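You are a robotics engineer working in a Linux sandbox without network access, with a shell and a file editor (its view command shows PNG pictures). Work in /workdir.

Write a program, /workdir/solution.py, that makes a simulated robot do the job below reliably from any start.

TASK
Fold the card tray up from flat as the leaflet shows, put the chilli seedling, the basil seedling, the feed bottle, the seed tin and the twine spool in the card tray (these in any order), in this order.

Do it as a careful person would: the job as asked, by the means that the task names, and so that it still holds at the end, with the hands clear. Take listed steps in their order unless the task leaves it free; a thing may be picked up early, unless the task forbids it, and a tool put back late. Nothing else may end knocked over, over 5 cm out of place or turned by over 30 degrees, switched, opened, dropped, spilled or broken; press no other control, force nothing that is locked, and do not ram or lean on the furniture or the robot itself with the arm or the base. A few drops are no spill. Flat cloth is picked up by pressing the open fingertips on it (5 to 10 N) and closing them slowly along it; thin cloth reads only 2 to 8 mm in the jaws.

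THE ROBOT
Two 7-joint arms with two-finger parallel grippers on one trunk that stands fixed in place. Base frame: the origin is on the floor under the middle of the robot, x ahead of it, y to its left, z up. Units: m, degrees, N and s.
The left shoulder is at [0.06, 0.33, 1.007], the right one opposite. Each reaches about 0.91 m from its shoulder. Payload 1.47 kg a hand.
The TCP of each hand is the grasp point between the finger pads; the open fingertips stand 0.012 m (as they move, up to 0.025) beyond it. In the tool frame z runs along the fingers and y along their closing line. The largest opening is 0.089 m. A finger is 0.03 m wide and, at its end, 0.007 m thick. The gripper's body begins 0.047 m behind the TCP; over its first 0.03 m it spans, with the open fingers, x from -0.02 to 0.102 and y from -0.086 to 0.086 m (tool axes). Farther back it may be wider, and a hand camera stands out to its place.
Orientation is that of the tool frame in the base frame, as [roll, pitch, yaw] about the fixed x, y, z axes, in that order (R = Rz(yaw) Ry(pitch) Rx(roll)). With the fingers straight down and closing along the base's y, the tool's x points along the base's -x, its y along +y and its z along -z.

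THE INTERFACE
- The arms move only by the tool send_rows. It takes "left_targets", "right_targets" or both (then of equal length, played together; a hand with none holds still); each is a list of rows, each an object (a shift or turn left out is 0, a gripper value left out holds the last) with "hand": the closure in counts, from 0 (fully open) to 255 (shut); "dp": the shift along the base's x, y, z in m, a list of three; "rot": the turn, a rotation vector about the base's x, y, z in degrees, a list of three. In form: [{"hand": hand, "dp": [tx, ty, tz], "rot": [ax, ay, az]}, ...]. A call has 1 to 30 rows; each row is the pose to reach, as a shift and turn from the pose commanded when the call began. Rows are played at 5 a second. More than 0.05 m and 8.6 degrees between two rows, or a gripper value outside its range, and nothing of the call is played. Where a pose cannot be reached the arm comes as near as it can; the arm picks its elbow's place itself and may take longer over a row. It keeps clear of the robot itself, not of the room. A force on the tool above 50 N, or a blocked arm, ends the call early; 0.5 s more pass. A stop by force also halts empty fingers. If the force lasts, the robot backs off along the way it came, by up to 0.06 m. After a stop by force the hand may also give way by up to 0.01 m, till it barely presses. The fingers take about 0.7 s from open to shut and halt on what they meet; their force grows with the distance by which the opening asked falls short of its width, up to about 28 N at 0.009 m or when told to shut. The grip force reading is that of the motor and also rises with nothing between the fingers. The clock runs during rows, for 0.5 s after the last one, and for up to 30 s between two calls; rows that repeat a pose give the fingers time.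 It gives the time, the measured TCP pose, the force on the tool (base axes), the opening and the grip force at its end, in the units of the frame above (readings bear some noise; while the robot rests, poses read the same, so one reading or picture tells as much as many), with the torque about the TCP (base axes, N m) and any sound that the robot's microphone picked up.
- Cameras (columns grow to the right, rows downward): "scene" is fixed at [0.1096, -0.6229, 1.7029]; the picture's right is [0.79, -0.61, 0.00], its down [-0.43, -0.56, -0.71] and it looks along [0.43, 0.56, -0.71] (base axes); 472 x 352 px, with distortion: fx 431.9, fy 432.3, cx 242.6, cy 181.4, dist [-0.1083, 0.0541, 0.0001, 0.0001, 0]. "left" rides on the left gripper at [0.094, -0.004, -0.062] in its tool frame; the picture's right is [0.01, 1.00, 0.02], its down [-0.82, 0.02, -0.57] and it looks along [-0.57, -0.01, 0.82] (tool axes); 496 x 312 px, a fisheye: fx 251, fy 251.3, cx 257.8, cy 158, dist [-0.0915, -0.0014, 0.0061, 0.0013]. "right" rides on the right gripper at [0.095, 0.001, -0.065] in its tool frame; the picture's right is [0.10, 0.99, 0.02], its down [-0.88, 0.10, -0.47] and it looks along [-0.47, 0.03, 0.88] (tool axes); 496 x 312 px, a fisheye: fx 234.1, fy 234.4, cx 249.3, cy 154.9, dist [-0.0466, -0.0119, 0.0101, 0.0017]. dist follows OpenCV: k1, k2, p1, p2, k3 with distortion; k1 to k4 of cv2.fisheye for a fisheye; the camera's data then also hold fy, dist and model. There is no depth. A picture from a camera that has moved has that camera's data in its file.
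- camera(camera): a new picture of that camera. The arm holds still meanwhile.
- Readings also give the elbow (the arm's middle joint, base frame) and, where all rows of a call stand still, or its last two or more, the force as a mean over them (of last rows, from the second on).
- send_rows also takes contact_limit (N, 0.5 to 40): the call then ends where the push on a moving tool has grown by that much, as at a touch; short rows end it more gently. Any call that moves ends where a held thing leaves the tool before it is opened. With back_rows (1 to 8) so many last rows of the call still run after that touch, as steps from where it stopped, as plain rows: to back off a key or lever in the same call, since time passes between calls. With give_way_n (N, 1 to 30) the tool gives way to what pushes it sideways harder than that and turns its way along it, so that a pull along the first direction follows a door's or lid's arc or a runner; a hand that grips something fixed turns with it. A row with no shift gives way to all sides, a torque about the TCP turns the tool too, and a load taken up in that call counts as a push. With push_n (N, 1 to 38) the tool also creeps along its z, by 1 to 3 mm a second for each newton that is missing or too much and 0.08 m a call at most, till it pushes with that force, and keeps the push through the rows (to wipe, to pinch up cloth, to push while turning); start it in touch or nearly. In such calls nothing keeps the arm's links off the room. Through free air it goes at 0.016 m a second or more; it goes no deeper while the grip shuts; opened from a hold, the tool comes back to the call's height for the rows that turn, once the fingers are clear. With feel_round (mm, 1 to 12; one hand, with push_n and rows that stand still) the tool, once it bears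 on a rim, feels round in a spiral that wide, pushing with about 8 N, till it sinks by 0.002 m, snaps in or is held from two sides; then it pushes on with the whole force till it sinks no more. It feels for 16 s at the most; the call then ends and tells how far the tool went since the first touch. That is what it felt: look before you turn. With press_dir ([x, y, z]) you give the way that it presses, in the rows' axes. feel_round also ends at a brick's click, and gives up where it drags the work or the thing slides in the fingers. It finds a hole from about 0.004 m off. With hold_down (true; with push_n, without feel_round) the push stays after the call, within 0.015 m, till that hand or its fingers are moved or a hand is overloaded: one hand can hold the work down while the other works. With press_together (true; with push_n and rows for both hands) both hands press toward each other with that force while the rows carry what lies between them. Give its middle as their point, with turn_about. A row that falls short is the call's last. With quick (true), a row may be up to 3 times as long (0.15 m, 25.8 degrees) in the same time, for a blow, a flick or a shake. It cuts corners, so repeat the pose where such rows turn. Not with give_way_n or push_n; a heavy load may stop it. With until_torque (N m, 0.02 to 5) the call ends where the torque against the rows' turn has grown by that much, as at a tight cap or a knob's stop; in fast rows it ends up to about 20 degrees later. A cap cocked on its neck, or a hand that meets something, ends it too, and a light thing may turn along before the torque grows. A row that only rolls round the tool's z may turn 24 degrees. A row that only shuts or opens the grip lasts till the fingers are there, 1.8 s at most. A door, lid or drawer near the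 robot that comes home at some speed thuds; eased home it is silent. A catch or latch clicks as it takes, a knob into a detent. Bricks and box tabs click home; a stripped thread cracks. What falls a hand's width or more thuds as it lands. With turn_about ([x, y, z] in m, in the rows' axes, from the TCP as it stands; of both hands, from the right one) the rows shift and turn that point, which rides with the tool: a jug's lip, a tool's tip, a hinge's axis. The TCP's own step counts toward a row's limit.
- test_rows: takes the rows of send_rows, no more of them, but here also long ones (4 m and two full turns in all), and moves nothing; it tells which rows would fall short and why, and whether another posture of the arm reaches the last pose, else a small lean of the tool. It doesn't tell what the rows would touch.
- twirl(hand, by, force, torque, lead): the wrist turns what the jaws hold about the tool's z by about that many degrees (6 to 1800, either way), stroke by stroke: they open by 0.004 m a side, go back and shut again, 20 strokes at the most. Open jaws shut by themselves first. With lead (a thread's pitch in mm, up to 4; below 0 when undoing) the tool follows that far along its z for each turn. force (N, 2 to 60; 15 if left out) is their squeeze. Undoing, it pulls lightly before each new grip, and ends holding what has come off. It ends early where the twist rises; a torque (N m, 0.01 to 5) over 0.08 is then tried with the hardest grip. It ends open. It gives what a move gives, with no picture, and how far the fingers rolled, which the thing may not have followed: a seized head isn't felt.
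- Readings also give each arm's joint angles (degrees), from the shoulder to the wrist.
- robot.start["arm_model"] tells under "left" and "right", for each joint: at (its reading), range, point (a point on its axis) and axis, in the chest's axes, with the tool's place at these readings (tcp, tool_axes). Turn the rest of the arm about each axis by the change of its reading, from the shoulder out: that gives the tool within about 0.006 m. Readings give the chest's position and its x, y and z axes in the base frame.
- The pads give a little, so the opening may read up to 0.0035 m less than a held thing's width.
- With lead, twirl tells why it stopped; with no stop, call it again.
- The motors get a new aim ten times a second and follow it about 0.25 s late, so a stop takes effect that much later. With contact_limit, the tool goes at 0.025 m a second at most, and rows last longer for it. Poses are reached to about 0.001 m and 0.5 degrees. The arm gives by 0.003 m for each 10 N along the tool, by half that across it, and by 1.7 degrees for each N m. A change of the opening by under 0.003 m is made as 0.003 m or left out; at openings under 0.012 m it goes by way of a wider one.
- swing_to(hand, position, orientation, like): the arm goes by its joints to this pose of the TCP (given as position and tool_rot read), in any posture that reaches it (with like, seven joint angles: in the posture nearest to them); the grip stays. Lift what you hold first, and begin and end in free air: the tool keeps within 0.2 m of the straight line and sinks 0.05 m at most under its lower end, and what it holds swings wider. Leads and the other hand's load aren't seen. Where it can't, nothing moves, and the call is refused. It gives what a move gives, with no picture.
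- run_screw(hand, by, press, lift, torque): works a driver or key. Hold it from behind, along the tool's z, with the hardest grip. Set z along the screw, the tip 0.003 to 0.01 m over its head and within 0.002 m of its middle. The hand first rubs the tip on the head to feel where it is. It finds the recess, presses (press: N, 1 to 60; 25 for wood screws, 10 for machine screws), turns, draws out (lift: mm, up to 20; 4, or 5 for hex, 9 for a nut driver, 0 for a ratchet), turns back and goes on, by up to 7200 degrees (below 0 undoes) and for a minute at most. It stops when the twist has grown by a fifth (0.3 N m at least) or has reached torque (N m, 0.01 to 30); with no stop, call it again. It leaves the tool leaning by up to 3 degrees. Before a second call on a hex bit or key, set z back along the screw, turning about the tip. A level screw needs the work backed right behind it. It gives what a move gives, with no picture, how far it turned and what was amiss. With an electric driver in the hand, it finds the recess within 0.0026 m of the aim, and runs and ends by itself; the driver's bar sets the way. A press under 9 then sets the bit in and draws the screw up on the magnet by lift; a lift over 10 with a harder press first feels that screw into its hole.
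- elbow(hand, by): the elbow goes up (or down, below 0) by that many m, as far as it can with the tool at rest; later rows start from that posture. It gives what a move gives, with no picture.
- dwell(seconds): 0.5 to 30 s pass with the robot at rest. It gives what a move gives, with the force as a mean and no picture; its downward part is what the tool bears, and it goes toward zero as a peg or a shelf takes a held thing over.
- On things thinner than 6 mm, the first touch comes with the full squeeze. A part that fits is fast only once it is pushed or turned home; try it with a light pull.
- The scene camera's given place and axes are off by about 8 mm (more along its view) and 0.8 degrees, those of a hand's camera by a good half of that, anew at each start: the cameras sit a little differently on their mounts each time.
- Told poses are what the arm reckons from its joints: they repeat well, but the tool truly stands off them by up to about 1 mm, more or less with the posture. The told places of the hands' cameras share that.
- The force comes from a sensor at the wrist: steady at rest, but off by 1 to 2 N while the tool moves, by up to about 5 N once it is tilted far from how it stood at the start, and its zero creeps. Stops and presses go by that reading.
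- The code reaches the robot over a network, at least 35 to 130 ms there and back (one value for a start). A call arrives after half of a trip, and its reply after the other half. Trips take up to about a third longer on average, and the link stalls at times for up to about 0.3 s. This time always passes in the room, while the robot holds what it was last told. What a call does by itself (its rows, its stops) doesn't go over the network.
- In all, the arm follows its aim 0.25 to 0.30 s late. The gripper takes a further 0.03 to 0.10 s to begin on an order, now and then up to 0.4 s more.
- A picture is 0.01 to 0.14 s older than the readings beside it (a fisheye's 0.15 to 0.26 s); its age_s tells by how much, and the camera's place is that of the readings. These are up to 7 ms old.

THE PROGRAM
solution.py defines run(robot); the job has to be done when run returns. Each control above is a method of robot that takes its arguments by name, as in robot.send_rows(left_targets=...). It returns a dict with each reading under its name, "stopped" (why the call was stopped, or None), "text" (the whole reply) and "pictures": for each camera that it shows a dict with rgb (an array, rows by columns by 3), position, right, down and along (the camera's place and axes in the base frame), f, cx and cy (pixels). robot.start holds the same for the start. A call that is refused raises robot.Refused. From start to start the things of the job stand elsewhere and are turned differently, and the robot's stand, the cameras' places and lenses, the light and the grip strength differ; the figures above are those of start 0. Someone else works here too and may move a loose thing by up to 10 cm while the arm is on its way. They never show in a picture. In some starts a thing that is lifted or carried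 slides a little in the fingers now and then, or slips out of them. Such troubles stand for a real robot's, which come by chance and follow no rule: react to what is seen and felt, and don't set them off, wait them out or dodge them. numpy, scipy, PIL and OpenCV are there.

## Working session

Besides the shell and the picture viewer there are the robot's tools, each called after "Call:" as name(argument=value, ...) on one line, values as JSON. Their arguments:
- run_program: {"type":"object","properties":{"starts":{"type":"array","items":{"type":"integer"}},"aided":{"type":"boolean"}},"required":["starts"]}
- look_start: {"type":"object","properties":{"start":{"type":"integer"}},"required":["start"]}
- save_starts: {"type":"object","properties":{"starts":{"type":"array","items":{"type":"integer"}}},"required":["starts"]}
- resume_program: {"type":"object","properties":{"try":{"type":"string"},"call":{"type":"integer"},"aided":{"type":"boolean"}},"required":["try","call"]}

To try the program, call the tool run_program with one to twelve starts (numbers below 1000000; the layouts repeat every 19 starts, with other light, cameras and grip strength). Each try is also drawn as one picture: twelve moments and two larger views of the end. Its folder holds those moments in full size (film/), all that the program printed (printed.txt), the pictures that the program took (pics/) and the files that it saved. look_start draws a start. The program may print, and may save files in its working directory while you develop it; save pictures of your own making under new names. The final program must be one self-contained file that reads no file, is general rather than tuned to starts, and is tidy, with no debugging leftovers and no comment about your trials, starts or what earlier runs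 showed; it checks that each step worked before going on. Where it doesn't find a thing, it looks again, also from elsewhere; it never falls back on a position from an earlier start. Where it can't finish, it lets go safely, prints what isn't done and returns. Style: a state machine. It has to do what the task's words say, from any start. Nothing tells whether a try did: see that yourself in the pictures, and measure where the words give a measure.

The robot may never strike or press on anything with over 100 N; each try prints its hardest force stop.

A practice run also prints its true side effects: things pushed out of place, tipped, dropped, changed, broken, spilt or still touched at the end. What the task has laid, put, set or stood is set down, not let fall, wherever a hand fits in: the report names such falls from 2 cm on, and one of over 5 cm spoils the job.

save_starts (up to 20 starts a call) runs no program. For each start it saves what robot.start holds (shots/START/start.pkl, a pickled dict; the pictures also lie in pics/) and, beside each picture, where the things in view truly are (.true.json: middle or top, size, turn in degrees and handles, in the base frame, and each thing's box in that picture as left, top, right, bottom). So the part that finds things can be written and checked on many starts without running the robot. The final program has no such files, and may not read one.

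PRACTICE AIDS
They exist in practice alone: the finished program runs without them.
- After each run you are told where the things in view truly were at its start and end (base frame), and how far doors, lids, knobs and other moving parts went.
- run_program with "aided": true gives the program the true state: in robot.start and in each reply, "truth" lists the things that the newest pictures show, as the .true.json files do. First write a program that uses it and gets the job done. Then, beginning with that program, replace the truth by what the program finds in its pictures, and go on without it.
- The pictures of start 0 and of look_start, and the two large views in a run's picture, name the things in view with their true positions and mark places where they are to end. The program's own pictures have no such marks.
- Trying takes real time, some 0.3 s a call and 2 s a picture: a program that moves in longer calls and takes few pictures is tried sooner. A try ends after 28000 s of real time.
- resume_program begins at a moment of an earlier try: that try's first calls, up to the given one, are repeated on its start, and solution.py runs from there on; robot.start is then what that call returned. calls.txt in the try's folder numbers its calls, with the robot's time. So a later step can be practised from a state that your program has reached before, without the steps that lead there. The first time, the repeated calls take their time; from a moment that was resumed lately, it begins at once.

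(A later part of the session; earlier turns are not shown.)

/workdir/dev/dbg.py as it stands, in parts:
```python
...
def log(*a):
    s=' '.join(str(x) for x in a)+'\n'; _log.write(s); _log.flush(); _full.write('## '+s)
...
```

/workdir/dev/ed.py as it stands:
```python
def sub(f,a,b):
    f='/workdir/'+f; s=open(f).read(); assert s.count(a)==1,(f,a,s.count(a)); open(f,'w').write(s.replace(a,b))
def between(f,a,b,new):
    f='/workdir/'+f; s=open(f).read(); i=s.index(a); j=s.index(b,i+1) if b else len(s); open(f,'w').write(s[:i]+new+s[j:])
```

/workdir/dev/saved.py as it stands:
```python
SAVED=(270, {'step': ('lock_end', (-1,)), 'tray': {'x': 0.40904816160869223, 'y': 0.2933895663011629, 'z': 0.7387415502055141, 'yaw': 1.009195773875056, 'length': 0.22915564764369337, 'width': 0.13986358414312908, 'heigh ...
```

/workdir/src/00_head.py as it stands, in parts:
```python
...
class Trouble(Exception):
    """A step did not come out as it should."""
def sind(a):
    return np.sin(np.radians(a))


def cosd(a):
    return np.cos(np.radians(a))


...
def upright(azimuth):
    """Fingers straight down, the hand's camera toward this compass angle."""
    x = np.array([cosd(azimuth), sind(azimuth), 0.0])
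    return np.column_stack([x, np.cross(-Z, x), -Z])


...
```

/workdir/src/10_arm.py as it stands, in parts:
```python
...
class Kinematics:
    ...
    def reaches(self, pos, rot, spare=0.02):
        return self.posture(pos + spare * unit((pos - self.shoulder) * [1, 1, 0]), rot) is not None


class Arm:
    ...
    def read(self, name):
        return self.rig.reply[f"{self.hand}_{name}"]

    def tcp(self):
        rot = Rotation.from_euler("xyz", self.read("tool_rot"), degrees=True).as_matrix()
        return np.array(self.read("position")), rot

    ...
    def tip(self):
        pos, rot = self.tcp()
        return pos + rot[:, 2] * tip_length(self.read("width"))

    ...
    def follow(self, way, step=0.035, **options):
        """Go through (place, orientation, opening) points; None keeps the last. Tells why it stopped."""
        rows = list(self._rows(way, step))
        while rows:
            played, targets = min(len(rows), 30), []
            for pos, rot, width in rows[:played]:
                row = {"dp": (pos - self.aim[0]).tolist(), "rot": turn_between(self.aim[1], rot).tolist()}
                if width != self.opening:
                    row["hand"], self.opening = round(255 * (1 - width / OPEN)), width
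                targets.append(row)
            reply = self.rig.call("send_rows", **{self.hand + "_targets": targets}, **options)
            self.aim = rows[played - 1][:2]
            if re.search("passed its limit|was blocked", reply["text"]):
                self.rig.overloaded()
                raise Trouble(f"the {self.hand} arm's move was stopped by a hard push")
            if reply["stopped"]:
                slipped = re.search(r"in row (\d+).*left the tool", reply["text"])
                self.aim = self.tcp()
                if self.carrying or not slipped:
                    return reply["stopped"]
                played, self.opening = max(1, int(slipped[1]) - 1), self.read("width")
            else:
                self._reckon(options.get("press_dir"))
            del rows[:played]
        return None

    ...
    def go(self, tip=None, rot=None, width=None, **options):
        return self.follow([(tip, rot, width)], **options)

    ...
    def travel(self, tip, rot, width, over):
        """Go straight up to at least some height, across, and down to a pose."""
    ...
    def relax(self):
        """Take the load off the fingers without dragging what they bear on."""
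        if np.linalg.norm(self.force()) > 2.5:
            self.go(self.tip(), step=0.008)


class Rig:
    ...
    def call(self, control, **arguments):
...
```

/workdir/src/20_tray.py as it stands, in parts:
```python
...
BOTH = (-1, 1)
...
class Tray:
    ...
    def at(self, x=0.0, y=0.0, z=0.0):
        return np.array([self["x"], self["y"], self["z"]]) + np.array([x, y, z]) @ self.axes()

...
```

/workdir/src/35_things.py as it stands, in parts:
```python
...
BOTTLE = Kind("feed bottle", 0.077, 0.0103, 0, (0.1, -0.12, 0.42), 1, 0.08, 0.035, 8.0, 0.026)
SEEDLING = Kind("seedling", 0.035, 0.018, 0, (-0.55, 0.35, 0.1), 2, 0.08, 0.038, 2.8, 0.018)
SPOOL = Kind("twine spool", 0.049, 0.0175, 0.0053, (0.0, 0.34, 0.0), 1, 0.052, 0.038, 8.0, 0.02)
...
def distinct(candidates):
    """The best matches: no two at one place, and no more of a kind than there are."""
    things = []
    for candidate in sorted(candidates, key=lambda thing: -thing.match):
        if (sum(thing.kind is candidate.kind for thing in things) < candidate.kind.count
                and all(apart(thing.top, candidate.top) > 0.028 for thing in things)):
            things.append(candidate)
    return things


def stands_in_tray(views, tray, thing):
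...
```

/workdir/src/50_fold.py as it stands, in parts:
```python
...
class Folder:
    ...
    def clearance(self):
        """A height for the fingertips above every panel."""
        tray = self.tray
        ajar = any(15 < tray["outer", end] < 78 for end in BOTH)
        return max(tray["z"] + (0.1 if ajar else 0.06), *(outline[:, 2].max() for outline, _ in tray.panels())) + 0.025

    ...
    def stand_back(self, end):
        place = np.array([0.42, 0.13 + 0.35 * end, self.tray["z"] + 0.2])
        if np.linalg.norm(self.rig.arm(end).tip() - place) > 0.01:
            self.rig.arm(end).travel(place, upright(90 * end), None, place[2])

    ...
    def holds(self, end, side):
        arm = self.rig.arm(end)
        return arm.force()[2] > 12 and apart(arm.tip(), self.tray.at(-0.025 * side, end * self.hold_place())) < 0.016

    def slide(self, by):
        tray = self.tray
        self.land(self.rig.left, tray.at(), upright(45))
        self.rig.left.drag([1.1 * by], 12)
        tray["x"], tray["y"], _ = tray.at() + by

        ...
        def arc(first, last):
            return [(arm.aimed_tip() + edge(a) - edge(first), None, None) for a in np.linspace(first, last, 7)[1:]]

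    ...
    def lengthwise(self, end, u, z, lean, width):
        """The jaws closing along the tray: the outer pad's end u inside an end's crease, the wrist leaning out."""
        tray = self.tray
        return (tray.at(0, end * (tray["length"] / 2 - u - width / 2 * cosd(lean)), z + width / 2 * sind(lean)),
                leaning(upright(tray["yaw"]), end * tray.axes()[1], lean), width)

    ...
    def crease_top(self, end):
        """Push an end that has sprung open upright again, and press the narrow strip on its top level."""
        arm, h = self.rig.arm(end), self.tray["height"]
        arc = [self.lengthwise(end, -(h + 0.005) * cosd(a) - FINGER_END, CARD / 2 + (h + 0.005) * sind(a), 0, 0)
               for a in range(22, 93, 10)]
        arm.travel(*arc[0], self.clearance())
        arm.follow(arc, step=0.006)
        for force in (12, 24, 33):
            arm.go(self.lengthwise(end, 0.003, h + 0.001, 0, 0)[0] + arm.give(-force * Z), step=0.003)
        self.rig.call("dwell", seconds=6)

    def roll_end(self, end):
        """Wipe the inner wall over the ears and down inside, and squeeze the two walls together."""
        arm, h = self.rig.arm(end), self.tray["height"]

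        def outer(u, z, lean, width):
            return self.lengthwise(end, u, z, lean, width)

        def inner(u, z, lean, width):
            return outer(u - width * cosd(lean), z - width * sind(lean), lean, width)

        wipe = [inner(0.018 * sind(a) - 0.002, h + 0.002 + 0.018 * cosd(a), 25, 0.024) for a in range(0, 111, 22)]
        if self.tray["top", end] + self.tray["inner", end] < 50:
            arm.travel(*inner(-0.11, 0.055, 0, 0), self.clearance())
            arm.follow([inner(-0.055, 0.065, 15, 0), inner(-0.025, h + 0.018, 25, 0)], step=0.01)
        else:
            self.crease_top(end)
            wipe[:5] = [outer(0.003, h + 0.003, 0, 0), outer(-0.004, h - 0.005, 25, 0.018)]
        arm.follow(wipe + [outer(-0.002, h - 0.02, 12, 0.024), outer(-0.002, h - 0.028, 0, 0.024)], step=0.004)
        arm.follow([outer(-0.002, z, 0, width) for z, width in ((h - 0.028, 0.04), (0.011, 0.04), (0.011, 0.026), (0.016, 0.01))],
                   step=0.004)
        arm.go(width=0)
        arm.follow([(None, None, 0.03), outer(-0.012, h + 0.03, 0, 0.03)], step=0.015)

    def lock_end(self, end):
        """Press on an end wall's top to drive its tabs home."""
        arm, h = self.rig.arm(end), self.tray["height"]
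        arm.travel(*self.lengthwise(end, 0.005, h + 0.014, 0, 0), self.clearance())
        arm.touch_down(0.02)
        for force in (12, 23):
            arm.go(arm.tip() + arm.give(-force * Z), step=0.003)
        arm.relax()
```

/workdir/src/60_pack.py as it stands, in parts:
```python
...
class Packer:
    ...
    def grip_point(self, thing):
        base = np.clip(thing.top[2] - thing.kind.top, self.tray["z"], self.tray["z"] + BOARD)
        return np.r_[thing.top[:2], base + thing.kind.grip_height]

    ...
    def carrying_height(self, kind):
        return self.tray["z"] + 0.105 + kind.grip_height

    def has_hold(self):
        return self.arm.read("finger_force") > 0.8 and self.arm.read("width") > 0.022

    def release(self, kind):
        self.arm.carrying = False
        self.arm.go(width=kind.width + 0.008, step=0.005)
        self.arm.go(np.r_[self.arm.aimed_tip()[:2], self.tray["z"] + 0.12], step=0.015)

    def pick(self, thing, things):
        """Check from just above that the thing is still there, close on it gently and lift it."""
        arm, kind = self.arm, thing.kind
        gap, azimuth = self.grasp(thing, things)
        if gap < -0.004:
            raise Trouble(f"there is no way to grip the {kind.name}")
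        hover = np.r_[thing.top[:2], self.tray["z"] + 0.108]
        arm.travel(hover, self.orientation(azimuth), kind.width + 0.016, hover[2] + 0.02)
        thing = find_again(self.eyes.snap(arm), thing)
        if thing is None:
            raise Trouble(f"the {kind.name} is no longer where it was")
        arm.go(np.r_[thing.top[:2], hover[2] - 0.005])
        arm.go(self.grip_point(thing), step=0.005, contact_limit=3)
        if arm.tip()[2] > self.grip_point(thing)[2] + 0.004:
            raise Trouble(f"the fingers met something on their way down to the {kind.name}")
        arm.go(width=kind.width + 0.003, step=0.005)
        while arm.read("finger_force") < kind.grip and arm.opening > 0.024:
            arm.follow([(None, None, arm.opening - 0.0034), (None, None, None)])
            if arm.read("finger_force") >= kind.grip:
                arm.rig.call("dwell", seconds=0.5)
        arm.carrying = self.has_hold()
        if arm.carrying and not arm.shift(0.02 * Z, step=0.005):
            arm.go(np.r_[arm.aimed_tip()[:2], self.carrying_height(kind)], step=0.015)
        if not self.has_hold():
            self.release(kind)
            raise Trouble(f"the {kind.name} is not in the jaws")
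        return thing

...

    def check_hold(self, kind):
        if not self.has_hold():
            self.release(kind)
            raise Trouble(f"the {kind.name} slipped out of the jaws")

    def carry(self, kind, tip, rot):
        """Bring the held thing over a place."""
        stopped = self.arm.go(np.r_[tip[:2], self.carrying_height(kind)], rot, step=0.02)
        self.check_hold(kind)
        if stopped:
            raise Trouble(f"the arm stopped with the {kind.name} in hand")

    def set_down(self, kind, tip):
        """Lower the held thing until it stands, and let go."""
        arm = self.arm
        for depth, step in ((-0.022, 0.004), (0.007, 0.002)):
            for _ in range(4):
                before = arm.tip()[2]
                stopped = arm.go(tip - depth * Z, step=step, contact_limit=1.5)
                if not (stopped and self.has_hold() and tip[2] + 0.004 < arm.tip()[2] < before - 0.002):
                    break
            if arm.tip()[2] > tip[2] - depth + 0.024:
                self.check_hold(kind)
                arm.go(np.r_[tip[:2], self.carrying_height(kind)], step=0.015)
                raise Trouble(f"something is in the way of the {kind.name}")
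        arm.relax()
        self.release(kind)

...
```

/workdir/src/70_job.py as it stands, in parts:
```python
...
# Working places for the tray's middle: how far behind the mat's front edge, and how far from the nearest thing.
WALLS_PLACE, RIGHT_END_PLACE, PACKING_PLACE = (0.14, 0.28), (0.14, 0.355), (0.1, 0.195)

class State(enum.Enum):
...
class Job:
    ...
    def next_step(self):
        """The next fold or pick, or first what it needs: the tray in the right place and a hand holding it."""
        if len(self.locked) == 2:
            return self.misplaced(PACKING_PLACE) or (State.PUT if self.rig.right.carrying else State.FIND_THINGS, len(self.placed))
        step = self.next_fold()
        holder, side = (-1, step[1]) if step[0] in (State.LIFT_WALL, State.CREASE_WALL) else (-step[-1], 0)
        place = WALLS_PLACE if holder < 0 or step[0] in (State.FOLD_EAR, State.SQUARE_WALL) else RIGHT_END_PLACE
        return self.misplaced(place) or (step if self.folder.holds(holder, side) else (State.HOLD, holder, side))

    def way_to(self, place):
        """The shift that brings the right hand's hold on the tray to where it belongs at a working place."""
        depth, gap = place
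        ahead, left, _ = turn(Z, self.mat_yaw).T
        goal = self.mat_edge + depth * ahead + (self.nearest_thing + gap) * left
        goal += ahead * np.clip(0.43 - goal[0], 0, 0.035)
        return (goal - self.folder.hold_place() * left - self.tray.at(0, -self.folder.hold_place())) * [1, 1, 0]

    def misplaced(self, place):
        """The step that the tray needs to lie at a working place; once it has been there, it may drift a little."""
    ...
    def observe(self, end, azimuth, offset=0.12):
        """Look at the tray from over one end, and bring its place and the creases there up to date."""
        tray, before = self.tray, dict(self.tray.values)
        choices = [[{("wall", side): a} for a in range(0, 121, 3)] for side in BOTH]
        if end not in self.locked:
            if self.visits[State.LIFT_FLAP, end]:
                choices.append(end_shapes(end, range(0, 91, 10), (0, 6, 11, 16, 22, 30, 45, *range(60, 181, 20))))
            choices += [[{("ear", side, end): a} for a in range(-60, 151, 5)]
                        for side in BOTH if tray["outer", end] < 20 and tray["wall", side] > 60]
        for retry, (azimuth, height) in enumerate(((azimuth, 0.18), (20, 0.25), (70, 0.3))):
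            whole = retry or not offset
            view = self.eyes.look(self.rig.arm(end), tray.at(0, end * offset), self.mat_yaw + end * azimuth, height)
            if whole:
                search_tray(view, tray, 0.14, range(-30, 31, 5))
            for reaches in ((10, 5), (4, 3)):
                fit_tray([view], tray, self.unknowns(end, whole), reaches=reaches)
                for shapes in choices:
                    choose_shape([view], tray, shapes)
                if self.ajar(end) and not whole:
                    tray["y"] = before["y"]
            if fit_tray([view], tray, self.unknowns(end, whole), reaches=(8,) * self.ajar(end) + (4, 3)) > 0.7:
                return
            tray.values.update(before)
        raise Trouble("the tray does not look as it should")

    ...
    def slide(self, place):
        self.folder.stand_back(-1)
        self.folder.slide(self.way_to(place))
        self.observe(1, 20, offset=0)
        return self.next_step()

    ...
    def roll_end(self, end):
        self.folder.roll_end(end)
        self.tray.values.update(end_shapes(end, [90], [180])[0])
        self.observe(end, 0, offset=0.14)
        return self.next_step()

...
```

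Call:
resume_program(try="054_start195", call=2)

```text
start 195: the program ran to its end; ended at 14 s after 3 calls; force stops 0; side effects: none; picture: runs/055_start195/film.png
truly, at the start (base frame, m): card tray middle [0.66, 0.167, 0.737], turned -101.0 degrees; chilli seedling middle [0.426, -0.117, 0.784], turned 152.0 degrees; card tray inside top [0.664, 0.166, 0.739], turned -101.0 degrees; basil seedling middle [0.448, -0.182, 0.784], turned -86.0 degrees; feed bottle middle [0.591, -0.119, 0.784], turned 26.0 degrees; seed tin middle [0.519, -0.107, 0.764], turned 78.0 degrees; twine spool middle [0.553, -0.185, 0.769], turned -135.0 degrees; parts board middle [0.501, -0.144, 0.74], turned -94.0 degrees; seed cloth middle [0.641, -0.407, 0.76], its own corners [[0.55, -0.364, 0.75], [0.615, -0.409, 0.737], [0.726, -0.447, 0.737], [0.644, -0.366, 0.774]], 14% lying open; card tray right front ear middle [0.543, 0.045, 0.737], turned to 0.0 degrees (shut 90.0, open 0.0); card tray front wall middle [0.567, 0.184, 0.737], turned to 0.0 degrees (shut 90.0, open 0.0); card tray right outer wall middle [0.634, 0.027, 0.737], turned to 0.0 degrees (shut 90.0, open 0.0); card tray right inner wall middle [0.623, -0.032, 0.737], turned to 0.0 degrees (shut 90.0, open 0.0); card tray right wall top middle [0.629, -0.003, 0.737], turned to 0.0 degrees (shut 90.0, open 0.0); card tray left front ear middle [0.595, 0.323, 0.737], turned to 0.0 degrees (shut 90.0, open 0.0); card tray left outer wall middle [0.686, 0.306, 0.737], turned to 0.0 degrees (shut 90.0, open 0.0)
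truly, at the end (base frame, m): card tray middle [0.66, 0.167, 0.737], turned -101.0 degrees; chilli seedling middle [0.426, -0.117, 0.784], turned 152.0 degrees; card tray inside top [0.664, 0.166, 0.739], turned -101.0 degrees; basil seedling middle [0.448, -0.182, 0.784], turned -86.0 degrees; feed bottle middle [0.591, -0.119, 0.784], turned 26.0 degrees; seed tin middle [0.519, -0.107, 0.764], turned 78.0 degrees; twine spool middle [0.553, -0.185, 0.769], turned -135.0 degrees; parts board middle [0.501, -0.144, 0.74], turned -94.0 degrees; card tray right inner wall middle [0.623, -0.032, 0.737], turned to 0.0 degrees (shut 90.0, open 0.0); card tray right front ear middle [0.543, 0.045, 0.737], turned to 0.0 degrees (shut 90.0, open 0.0); card tray right wall top middle [0.629, -0.003, 0.737], turned to 0.0 degrees (shut 90.0, open 0.0); card tray right outer wall middle [0.634, 0.027, 0.737], turned to 0.0 degrees (shut 90.0, open 0.0); card tray front wall middle [0.567, 0.184, 0.737], turned to 0.0 degrees (shut 90.0, open 0.0); card tray right back ear middle [0.726, 0.01, 0.737], turned to 0.0 degrees (shut 90.0, open 0.0); card tray left front ear middle [0.595, 0.323, 0.737], turned to 0.0 degrees (shut 90.0, open 0.0); seed cloth middle [0.641, -0.407, 0.76], its own corners [[0.55, -0.364, 0.75], [0.615, -0.409, 0.737], [0.726, -0.447, 0.737], [0.644, -0.366, 0.774]], 14% lying open
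truly, parts that move: card tray right front ear turns from 90 (shut) to 0 (open) degrees: 0 at the start, 0 to 0 on the way, 0 at the end; card tray front wall turns from 90 (shut) to 0 (open) degrees: 0 at the start, 0 to 0 on the way, 0 at the end; card tray right outer wall turns from 90 (shut) to 0 (open) degrees: 0 at the start, 0 to 0 on the way, 0 at the end; card tray right inner wall turns from 90 (shut) to 0 (open) degrees: 0 at the start, 0 to 0 on the way, 0 at the end; card tray right wall top turns from 90 (shut) to 0 (open) degrees: 0 at the start, 0 to 0 on the way, 0 at the end; card tray left front ear turns from 90 (shut) to 0 (open) degrees: 0 at the start, 0 to 0 on the way, 0 at the end; card tray left outer wall turns from 90 (shut) to 0 (open) degrees: 0 at the start, 0 to 0 on the way, 0 at the end; card tray right back ear turns from 90 (shut) to 0 (open) degrees: 0 at the start, 0 to 0 on the way, 0 at the end
```

```bash
cd /workdir; cat runs/055*/log.txt | cut -c1-1300
```

```text
  [272] right ['right hand out of reach, approached as far as the arm can: row 7 (row 7: the arm is stretched; short by 0.02 m and 0.0 degrees)']
None ['clock: 12.1', 'right hand out of reach, approached as far as the arm can: row 7 (row 7: the arm is stretched; short by 0.02 m and 0.0 degrees)', "right joints allow a turn about the tool's z of: [160.0, -200.0]"] ['stopped', 'text', 'clock', 'left_position', 'left_tool_rot', 'left_ft_force', 'left_ft_torque', 'left_width', 'left_finger_force', 'left_joint angles', 'left_elbow', 'right_position', 'right_tool_rot', 'right_ft_force', 'right_ft_torque', 'right_width', 'right_finger_force', 'right_joint angles', 'right_elbow', 'right hand out of reach, approached as far as the arm can', "right joints allow a turn about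 the tool's z of", 'chest position', 'chest axes', 'pictures'] [ 0.714  -0.1007  0.9492] [ 0.714  -0.1007  0.9492]
[ 0.4995 -0.1002  0.9504] [ 0.5  -0.1   0.95]
```

```bash
cd /workdir/dev && python3 - <<'E'
from ed import *
sub('src/10_arm.py','''            if reply["stopped"]:
''','''            if "out of reach" in reply["text"]:
                self.aim = self.tcp()
                raise Trouble(f"the {self.hand} arm does not reach far enough")
            if reply["stopped"]:
''')
between('src/50_fold.py','''    def roll_end(self, end):''','''    def lock_end''','''    def roll_end(self, end, recrease):
        """Wipe the inner wall over the ears and down inside, and squeeze the two walls together."""
        arm, h = self.rig.arm(end), self.tray["height"]

        def outer(u, z, lean, width):
            return self.lengthwise(end, u, z, lean, width)

        def inner(u, z, lean, width):
            return outer(u - width * cosd(lean), z - width * sind(lean), lean, width)

        if self.tray["top", end] + self.tray["inner", end] < 50:
            arm.travel(*inner(-0.11, 0.055, 0, 0), self.clearance())
            arm.follow([inner(-0.055, 0.065, 15, 0), inner(-0.025, h + 0.018, 25, 0)], step=0.01)
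            wipe = [inner(0.018 * sind(a) - 0.002, h + 0.002 + 0.018 * cosd(a), 25, 0.024) for a in range(0, 111, 22)]
        else:
            if recrease:
                self.crease_top(end)
            arm.travel(*outer(-0.1, 0.014, 40, 0.07), self.clearance())
            arm.follow([outer(-0.06, 0.018, 40, 0.07), outer(-0.002, h - 0.015, 40, 0.07)], step=0.008)
            wipe = [outer(-0.002, h - 0.012, 40, 0.03)]
        arm.follow(wipe + [outer(-0.002, h - 0.02, 12, 0.024), outer(-0.002, h - 0.028, 0, 0.024)], step=0.004)
        # The fingers come up before they open: a loaded fingertip would stick to the card and buckle.
        arm.follow([outer(-0.003, z, 0, width) for z, width in ((h - 0.006, 0.024), (h - 0.006, 0.042), (0.011, 0.042))], step=0.004)
        arm.follow([outer(-0.002, 0.011, 0, 0.026), outer(-0.002, 0.016, 0, 0.01)], step=0.004)
        arm.go(width=0)
        arm.follow([(None, None, 0.03), outer(-0.012, h + 0.03, 0, 0.03)], step=0.015)

''')
sub('src/50_fold.py','''        self.rig.call("dwell", seconds=6)
''','''        self.rig.call("dwell", seconds=6)
        arm.relax()
        arm.follow(arc[::-1], step=0.006)
''')
sub('src/70_job.py',"self.folder.roll_end(end)","self.folder.roll_end(end, recrease=self.visits[State.ROLL_END, end] % 2)")
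sub('src/70_job.py',"(0.14, 0.28), (0.14, 0.355), (0.1, 0.195)","(0.14, 0.28), (0.11, 0.355), (0.1, 0.195)")
sub('src/70_job.py',"np.clip(0.43 - goal[0], 0, 0.035)","np.clip(0.43 - goal[0], 0, 0.175 - depth)")
sub('src/70_job.py','''        place = WALLS_PLACE if holder < 0 or step[0] in (State.FOLD_EAR, State.SQUARE_WALL) else RIGHT_END_PLACE
        return self.misplaced(place) or (step if self.folder.holds(holder, side) else (State.HOLD, holder, side))
''','''        return self.misplaced(self.place_for(step)) or (step if self.folder.holds(holder, side) else (State.HOLD, holder, side))

    def place_for(self, step):
        """The right end needs more room while it lies flat. It is finished there if the right arm reaches it."""
        if step in ((State.LIFT_FLAP, -1), (State.RAISE_END, -1)):
            return RIGHT_END_PLACE
        in_reach = self.rig.right.model.reaches(self.tray.at(0, 0.02 - self.tray["length"] / 2), upright(0), 0.03)
        return self.place if self.place and in_reach and step[0] in (State.ROLL_END, State.LOCK_END) else WALLS_PLACE
''')
sub('src/70_job.py','''        self.folder.stand_back(-1)
        self.folder.slide(''','''        self.place = None
        self.folder.stand_back(-1)
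        self.folder.slide(''')
sub('src/70_job.py','''        choices = [[{("wall", side): a} for a in range(0, 121, 3)] for side in BOTH]
''','''        lowest = 60 if self.visits[State.SQUARE_WALL, 1, -1] else 0
        choices = [[{("wall", side): a} for a in range(lowest, 121, 3)] for side in BOTH]
''')
# packing
between('src/60_pack.py','''    def has_hold(self):''','''    def release''','''    def grip_force(self):
        readings = [self.arm.rig.call("dwell", seconds=0.5)["right_finger_force"] for _ in range(3)]
        return np.mean(readings)

    def squeeze(self, force):
        """Close the jaws by their smallest steps until they feel a force, for a thin pot stands little; tells whether they do."""
        while self.grip_force() < force:
            if self.arm.opening < 0.026:
                return False
            self.arm.go(width=self.arm.opening - 0.0034)
        return True

    def move_held(self, kind, tip, rot=None, **options):
        """Move a held thing, and feel whether it is still there whenever the arm stops."""
        for _ in range(4):
            stopped = self.arm.go(tip, rot, **options)
            if not self.squeeze(0.6 * kind.grip):
                self.release(kind)
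                raise Trouble(f"the {kind.name} is not in the jaws")
            if not stopped:
                return
        raise Trouble(f"the arm keeps stopping with the {kind.name} in hand")

''')
between('src/60_pack.py','''        while arm.read("finger_force") < kind.grip and''','''        return thing

    def free_place''','''        arm.carrying = True
        self.squeeze(kind.grip)
        self.move_held(kind, self.grip_point(thing) + 0.02 * Z, step=0.005)
        self.move_held(kind, np.r_[thing.top[:2], self.carrying_height(kind)], step=0.015)
''')
between('src/60_pack.py','''    def check_hold''','''    def set_down''','''    def carry(self, kind, tip, rot):
        """Bring the held thing over a place."""
        self.move_held(kind, np.r_[tip[:2], self.carrying_height(kind)], rot, step=0.02)

''')
sub('src/60_pack.py',"if not (stopped and self.has_hold() and tip[2] + 0.004 < arm.tip()[2] < before - 0.002):","if not (stopped and tip[2] + 0.004 < arm.tip()[2] < before - 0.002 and self.squeeze(0.6 * kind.grip)):")
sub('src/60_pack.py','''                self.check_hold(kind)
                arm.go(np.r_[tip[:2], self.carrying_height(kind)], step=0.015)
''','''                self.carry(kind, tip, None)
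''')
sub('src/35_things.py',"0.08, 0.038, 2.8, 0.018","0.08, 0.038, 1.5, 0.018")
E
cd ..; dev/sv 053_start199 249; dev/mk dev/saved.py dev/j.py; sed -n '/def set_down/,/def put_back/p' src/60_pack.py
```

```text
('roll_end', (-1,))
    def set_down(self, kind, tip):
        """Lower the held thing until it stands, and let go."""
        arm = self.arm
        for depth, step in ((-0.022, 0.004), (0.007, 0.002)):
            for _ in range(4):
                before = arm.tip()[2]
                stopped = arm.go(tip - depth * Z, step=step, contact_limit=1.5)
                if not (stopped and tip[2] + 0.004 < arm.tip()[2] < before - 0.002 and self.squeeze(0.6 * kind.grip)):
                    break
            if arm.tip()[2] > tip[2] - depth + 0.024:
                self.carry(kind, tip, None)
                raise Trouble(f"something is in the way of the {kind.name}")
        arm.relax()
        self.release(kind)

    def put_back(self, thing, things):
```

```bash
cd /workdir; cat > dev/x1.py <<'E'
def trial(j):
    step=(State[SAVED[1]['step'][0].upper()],*SAVED[1]['step'][1])
    for _ in range(2):
        j.visits[step]+=1; step=getattr(j,step[0].name.lower())(*step[1:])
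    log(step)
E
head -c 50 dev/saved.py; dev/mk dev/saved.py dev/j.py dev/x1.py
cat > dev/rl <<'E'
#!/bin/bash
/workdir/dev/fl $1 $2 $3 's/q\[[^]]*\] //; s/[lr][bf]e=[-0-9]* //g; s/ \[0\.[0-9]*, 0\.[0-9]*, 0\.7[0-9]*\].* t0//; s/p\[[-0-9. ]* (0\.[78][0-9]*) *\]/z\1/'
E
chmod +x dev/rl
```

```text
SAVED=(249, {'step': ('roll_end', (-1,)), 'tray': 
```

Call:
resume_program(try="053_start199", call=249, aided=true)

```text
start 199: the program ran to its end; ended at 569 s after 20 calls; force stops 0; side effects: order tray is still touched; picture: runs/056_start199/film.png
truly, at the start (base frame, m): card tray middle [0.573, 0.201, 0.745], turned -127.0 degrees; chilli seedling middle [0.494, -0.121, 0.789], turned 0.0 degrees; card tray inside top [0.577, 0.198, 0.746], turned -127.0 degrees; basil seedling middle [0.51, -0.191, 0.789], turned -95.0 degrees; feed bottle middle [0.622, -0.136, 0.79], turned 142.0 degrees; seed tin middle [0.551, -0.135, 0.773], turned -85.0 degrees; twine spool middle [0.582, -0.218, 0.775], turned -76.0 degrees; card tray front wall middle [0.492, 0.262, 0.745], turned to 0.0 degrees (shut 90.0, open 0.0); parts board middle [0.553, -0.166, 0.748], turned -98.0 degrees; card tray right front ear middle [0.405, 0.145, 0.745], turned to 0.0 degrees (shut 90.0, open 0.0); card tray right inner wall middle [0.448, 0.036, 0.745], turned to 0.0 degrees (shut 90.0, open 0.0); card tray left front ear middle [0.582, 0.378, 0.745], turned to 0.0 degrees (shut 90.0, open 0.0); card tray right outer wall middle [0.485, 0.085, 0.745], turned to 0.0 degrees (shut 90.0, open 0.0); card tray right wall top middle [0.466, 0.06, 0.745], turned to 0.0 degrees (shut 90.0, open 0.0); card tray right back ear middle [0.565, 0.024, 0.745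], turned to 0.0 degrees (shut 90.0, open 0.0); card tray left outer wall middle [0.661, 0.316, 0.745], turned to 0.0 degrees (shut 90.0, open 0.0)
truly, at the end (base frame, m): card tray middle [0.57, 0.232, 0.745], turned -106.0 degrees; chilli seedling middle [0.494, -0.121, 0.789], turned 0.0 degrees; card tray inside top [0.574, 0.231, 0.746], turned -106.0 degrees; basil seedling middle [0.51, -0.191, 0.789], turned -95.0 degrees; feed bottle middle [0.622, -0.136, 0.79], turned 142.0 degrees; seed tin middle [0.551, -0.135, 0.773], turned -85.0 degrees; twine spool middle [0.582, -0.218, 0.775], turned -76.0 degrees; card tray left front ear middle [0.561, 0.35, 0.773], turned to 94.3 degrees (shut 90.0, open 0.0); card tray left back ear middle [0.641, 0.327, 0.773], turned to 94.3 degrees (shut 90.0, open 0.0); card tray left outer wall middle [0.61, 0.371, 0.745], turned to 0.9 degrees (shut 90.0, open 0.0); card tray front wall middle [0.498, 0.253, 0.773], turned to 88.1 degrees (shut 90.0, open 0.0); card tray back wall middle [0.642, 0.211, 0.773], turned to 88.1 degrees (shut 90.0, open 0.0); card tray left wall top middle [0.619, 0.402, 0.746], turned to -0.0 degrees (shut 90.0, open 0.0); card tray right wall top middle [0.539, 0.123, 0.801], turned to 86.8 degrees (shut 90.0, open 0.0); card tray left inner wall middle [0.627, 0.431, 0.746], turned to 0.0 degrees (shut 90.0, open 0.0); card tray right outer wall middle [0.538, 0.12, 0.773], turned to 89.5 degrees (shut 90.0, open 0.0)
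truly, parts that move: card tray front wall turns from 90 (shut) to 0 (open) degrees: 0 at the start, 0 to 159.9 on the way, 88.1 at the end; card tray right front ear turns from 90 (shut) to 0 (open) degrees: 0 at the start, -74.7 to 168.6 on the way, 89.6 at the end; card tray right inner wall turns from 90 (shut) to 0 (open) degrees: 0 at the start, -2.1 to 109.4 on the way, 92.5 at the end; card tray left front ear turns from 90 (shut) to 0 (open) degrees: 0 at the start, -74.7 to 172 on the way, 94.3 at the end; card tray right outer wall turns from 90 (shut) to 0 (open) degrees: 0 at the start, 0 to 90.5 on the way, 89.5 at the end; card tray right wall top turns from 90 (shut) to 0 (open) degrees: 0 at the start, 0 to 99.7 on the way, 86.8 at the end; card tray right back ear turns from 90 (shut) to 0 (open) degrees: 0 at the start, -69.5 to 170.6 on the way, 89.6 at the end; card tray left outer wall turns from 90 (shut) to 0 (open) degrees: 0 at the start, 0 to 0.9 on the way, 0.9 at the end
```

```bash
cd /workdir; dev/LL; dev/rl $(basename $(ls -d runs/* | tail -1)) 250 268
```

```text
15:07
  [253] right ['stopped in row 6 (right hand): the held thing left the tool
  [255] right ['stopped in row 9 (right hand): the held thing left the tool
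[249] 557s roll_end(-1,) e1.0,-0.5,0.1 fw=87 bw=87 row=90 rwt=88(78) riw=92(101) rfe=95(90) lfe=95 rbe=95(90) lbe=95 s0.95
  [263] right ['heard: click, click', "stopped in row 7 (right hand): the force on the tool changed by as much as was asked
[261] 569s lock_end(-1,) e0.4,-0.5,-0.0 rwt=88 riw=92 s0.92
(<State.SLIDE: 'sliding the tray into reach'>, (0.14, 0.28))
250 right t=533.9 z0.7974 F[0.7, 0.0, 0.3] w0.0 g16.6 | bw=85 fw=88 riw=4 row=39 rwt=14 
251 right t=536.5 z0.8161 F[-0.3, -0.9, 0.2] w0.0 g17.1 | bw=85 fw=88 riw=4 row=72 rwt=15 
252 right t=541.8 z0.7857 F[-5.5, -6.4, 20.4] w0.029 g10.3 | bw=85 fw=88 riw=40 row=90 rwt=100 
253 right t=543.5 z0.7939 F[1.0, -0.6, 2.3] w0.0241 g0.1 | bw=85 fw=88 riw=29 row=88 rwt=91 ['stopped in row 6 (right hand): the held thing left the tool
254 right t=547.3 z0.7533 F[0.7, 1.7, 0.5] w0.0429 g1.0 | bw=85 fw=88 riw=47 row=90 rwt=98 
255 right t=550.2 z0.7574 F[2.2, 2.9, -1.3] w0.0109 g2.4 | bw=85 fw=88 riw=108 row=90 rwt=70 ['stopped in row 9 (right hand): the held thing left the tool
256 right t=551.1 z0.7574 F[1.9, 4.4, -2.6] w0.0112 g2.0 | bw=85 fw=88 riw=108 row=90 rwt=70 
257 right t=552.1 z0.7574 F[1.2, 3.2, -0.3] w0.0092 g20.9 | bw=85 fw=88 riw=109 row=90 rwt=71 
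258 right t=554.6 z0.8293 F[0.2, 0.0, 0.0] w0.0304 g0.1 | bw=85 fw=88 riw=102 row=90 rwt=78 
259 right t=556.2 p[0.5452 0.0944 0.9227] F[0.7, 0.1, 0.2] w0.0888 g0.0 | bw=87 fw=88 riw=101 row=90 rwt=78 
260 dwell right t=557.3 p[0.5457 0.0939 0.9227] F[0.8, 0.2, -0.2] w0.0888 g0.1 | bw=87 fw=88 riw=101 row=90 rwt=78 
262 right t=559.9 z0.8126 F[0.0, 0.1, -0.2] w0.0 g17.3 | bw=87 fw=88 riw=101 row=90 rwt=78 
263 right t=561.9 z0.8034 F[0.7, 0.1, -0.3] w0.0 g17.1 | bw=87 fw=88 riw=99 row=90 rwt=80 ['heard: click, click', "stopped in row 7 (right hand): touch
264 right t=563.4 z0.8027 F[0.5, -0.2, 9.6] w0.0 g15.3 | bw=87 fw=88 riw=99 row=90 rwt=81 
265 right t=564.8 z0.8017 F[0.2, 0.4, 18.2] w0.0 g14.8 | bw=87 fw=88 riw=93 row=90 rwt=87 
266 right t=566.0 z0.8023 F[-0.5, -0.8, 2.0] w0.0 g16.8 | bw=87 fw=88 riw=92 row=90 rwt=87 
267 right t=568.0 p[0.5453 0.0942 0.9222] F[1.0, 0.0, -0.4] w0.0888 g0.0 | bw=88 fw=88 riw=92 row=90 rwt=87 
268 dwell right t=569.1 p[0.5449 0.0952 0.9223] F[0.5, 0.3, -0.2] w0.0888 g0.0 | bw=88 fw=88 riw=92 row=90 rwt=87 
```

```bash
cd /workdir; dev/mk dev/j.py
```

```text
(no output)
```

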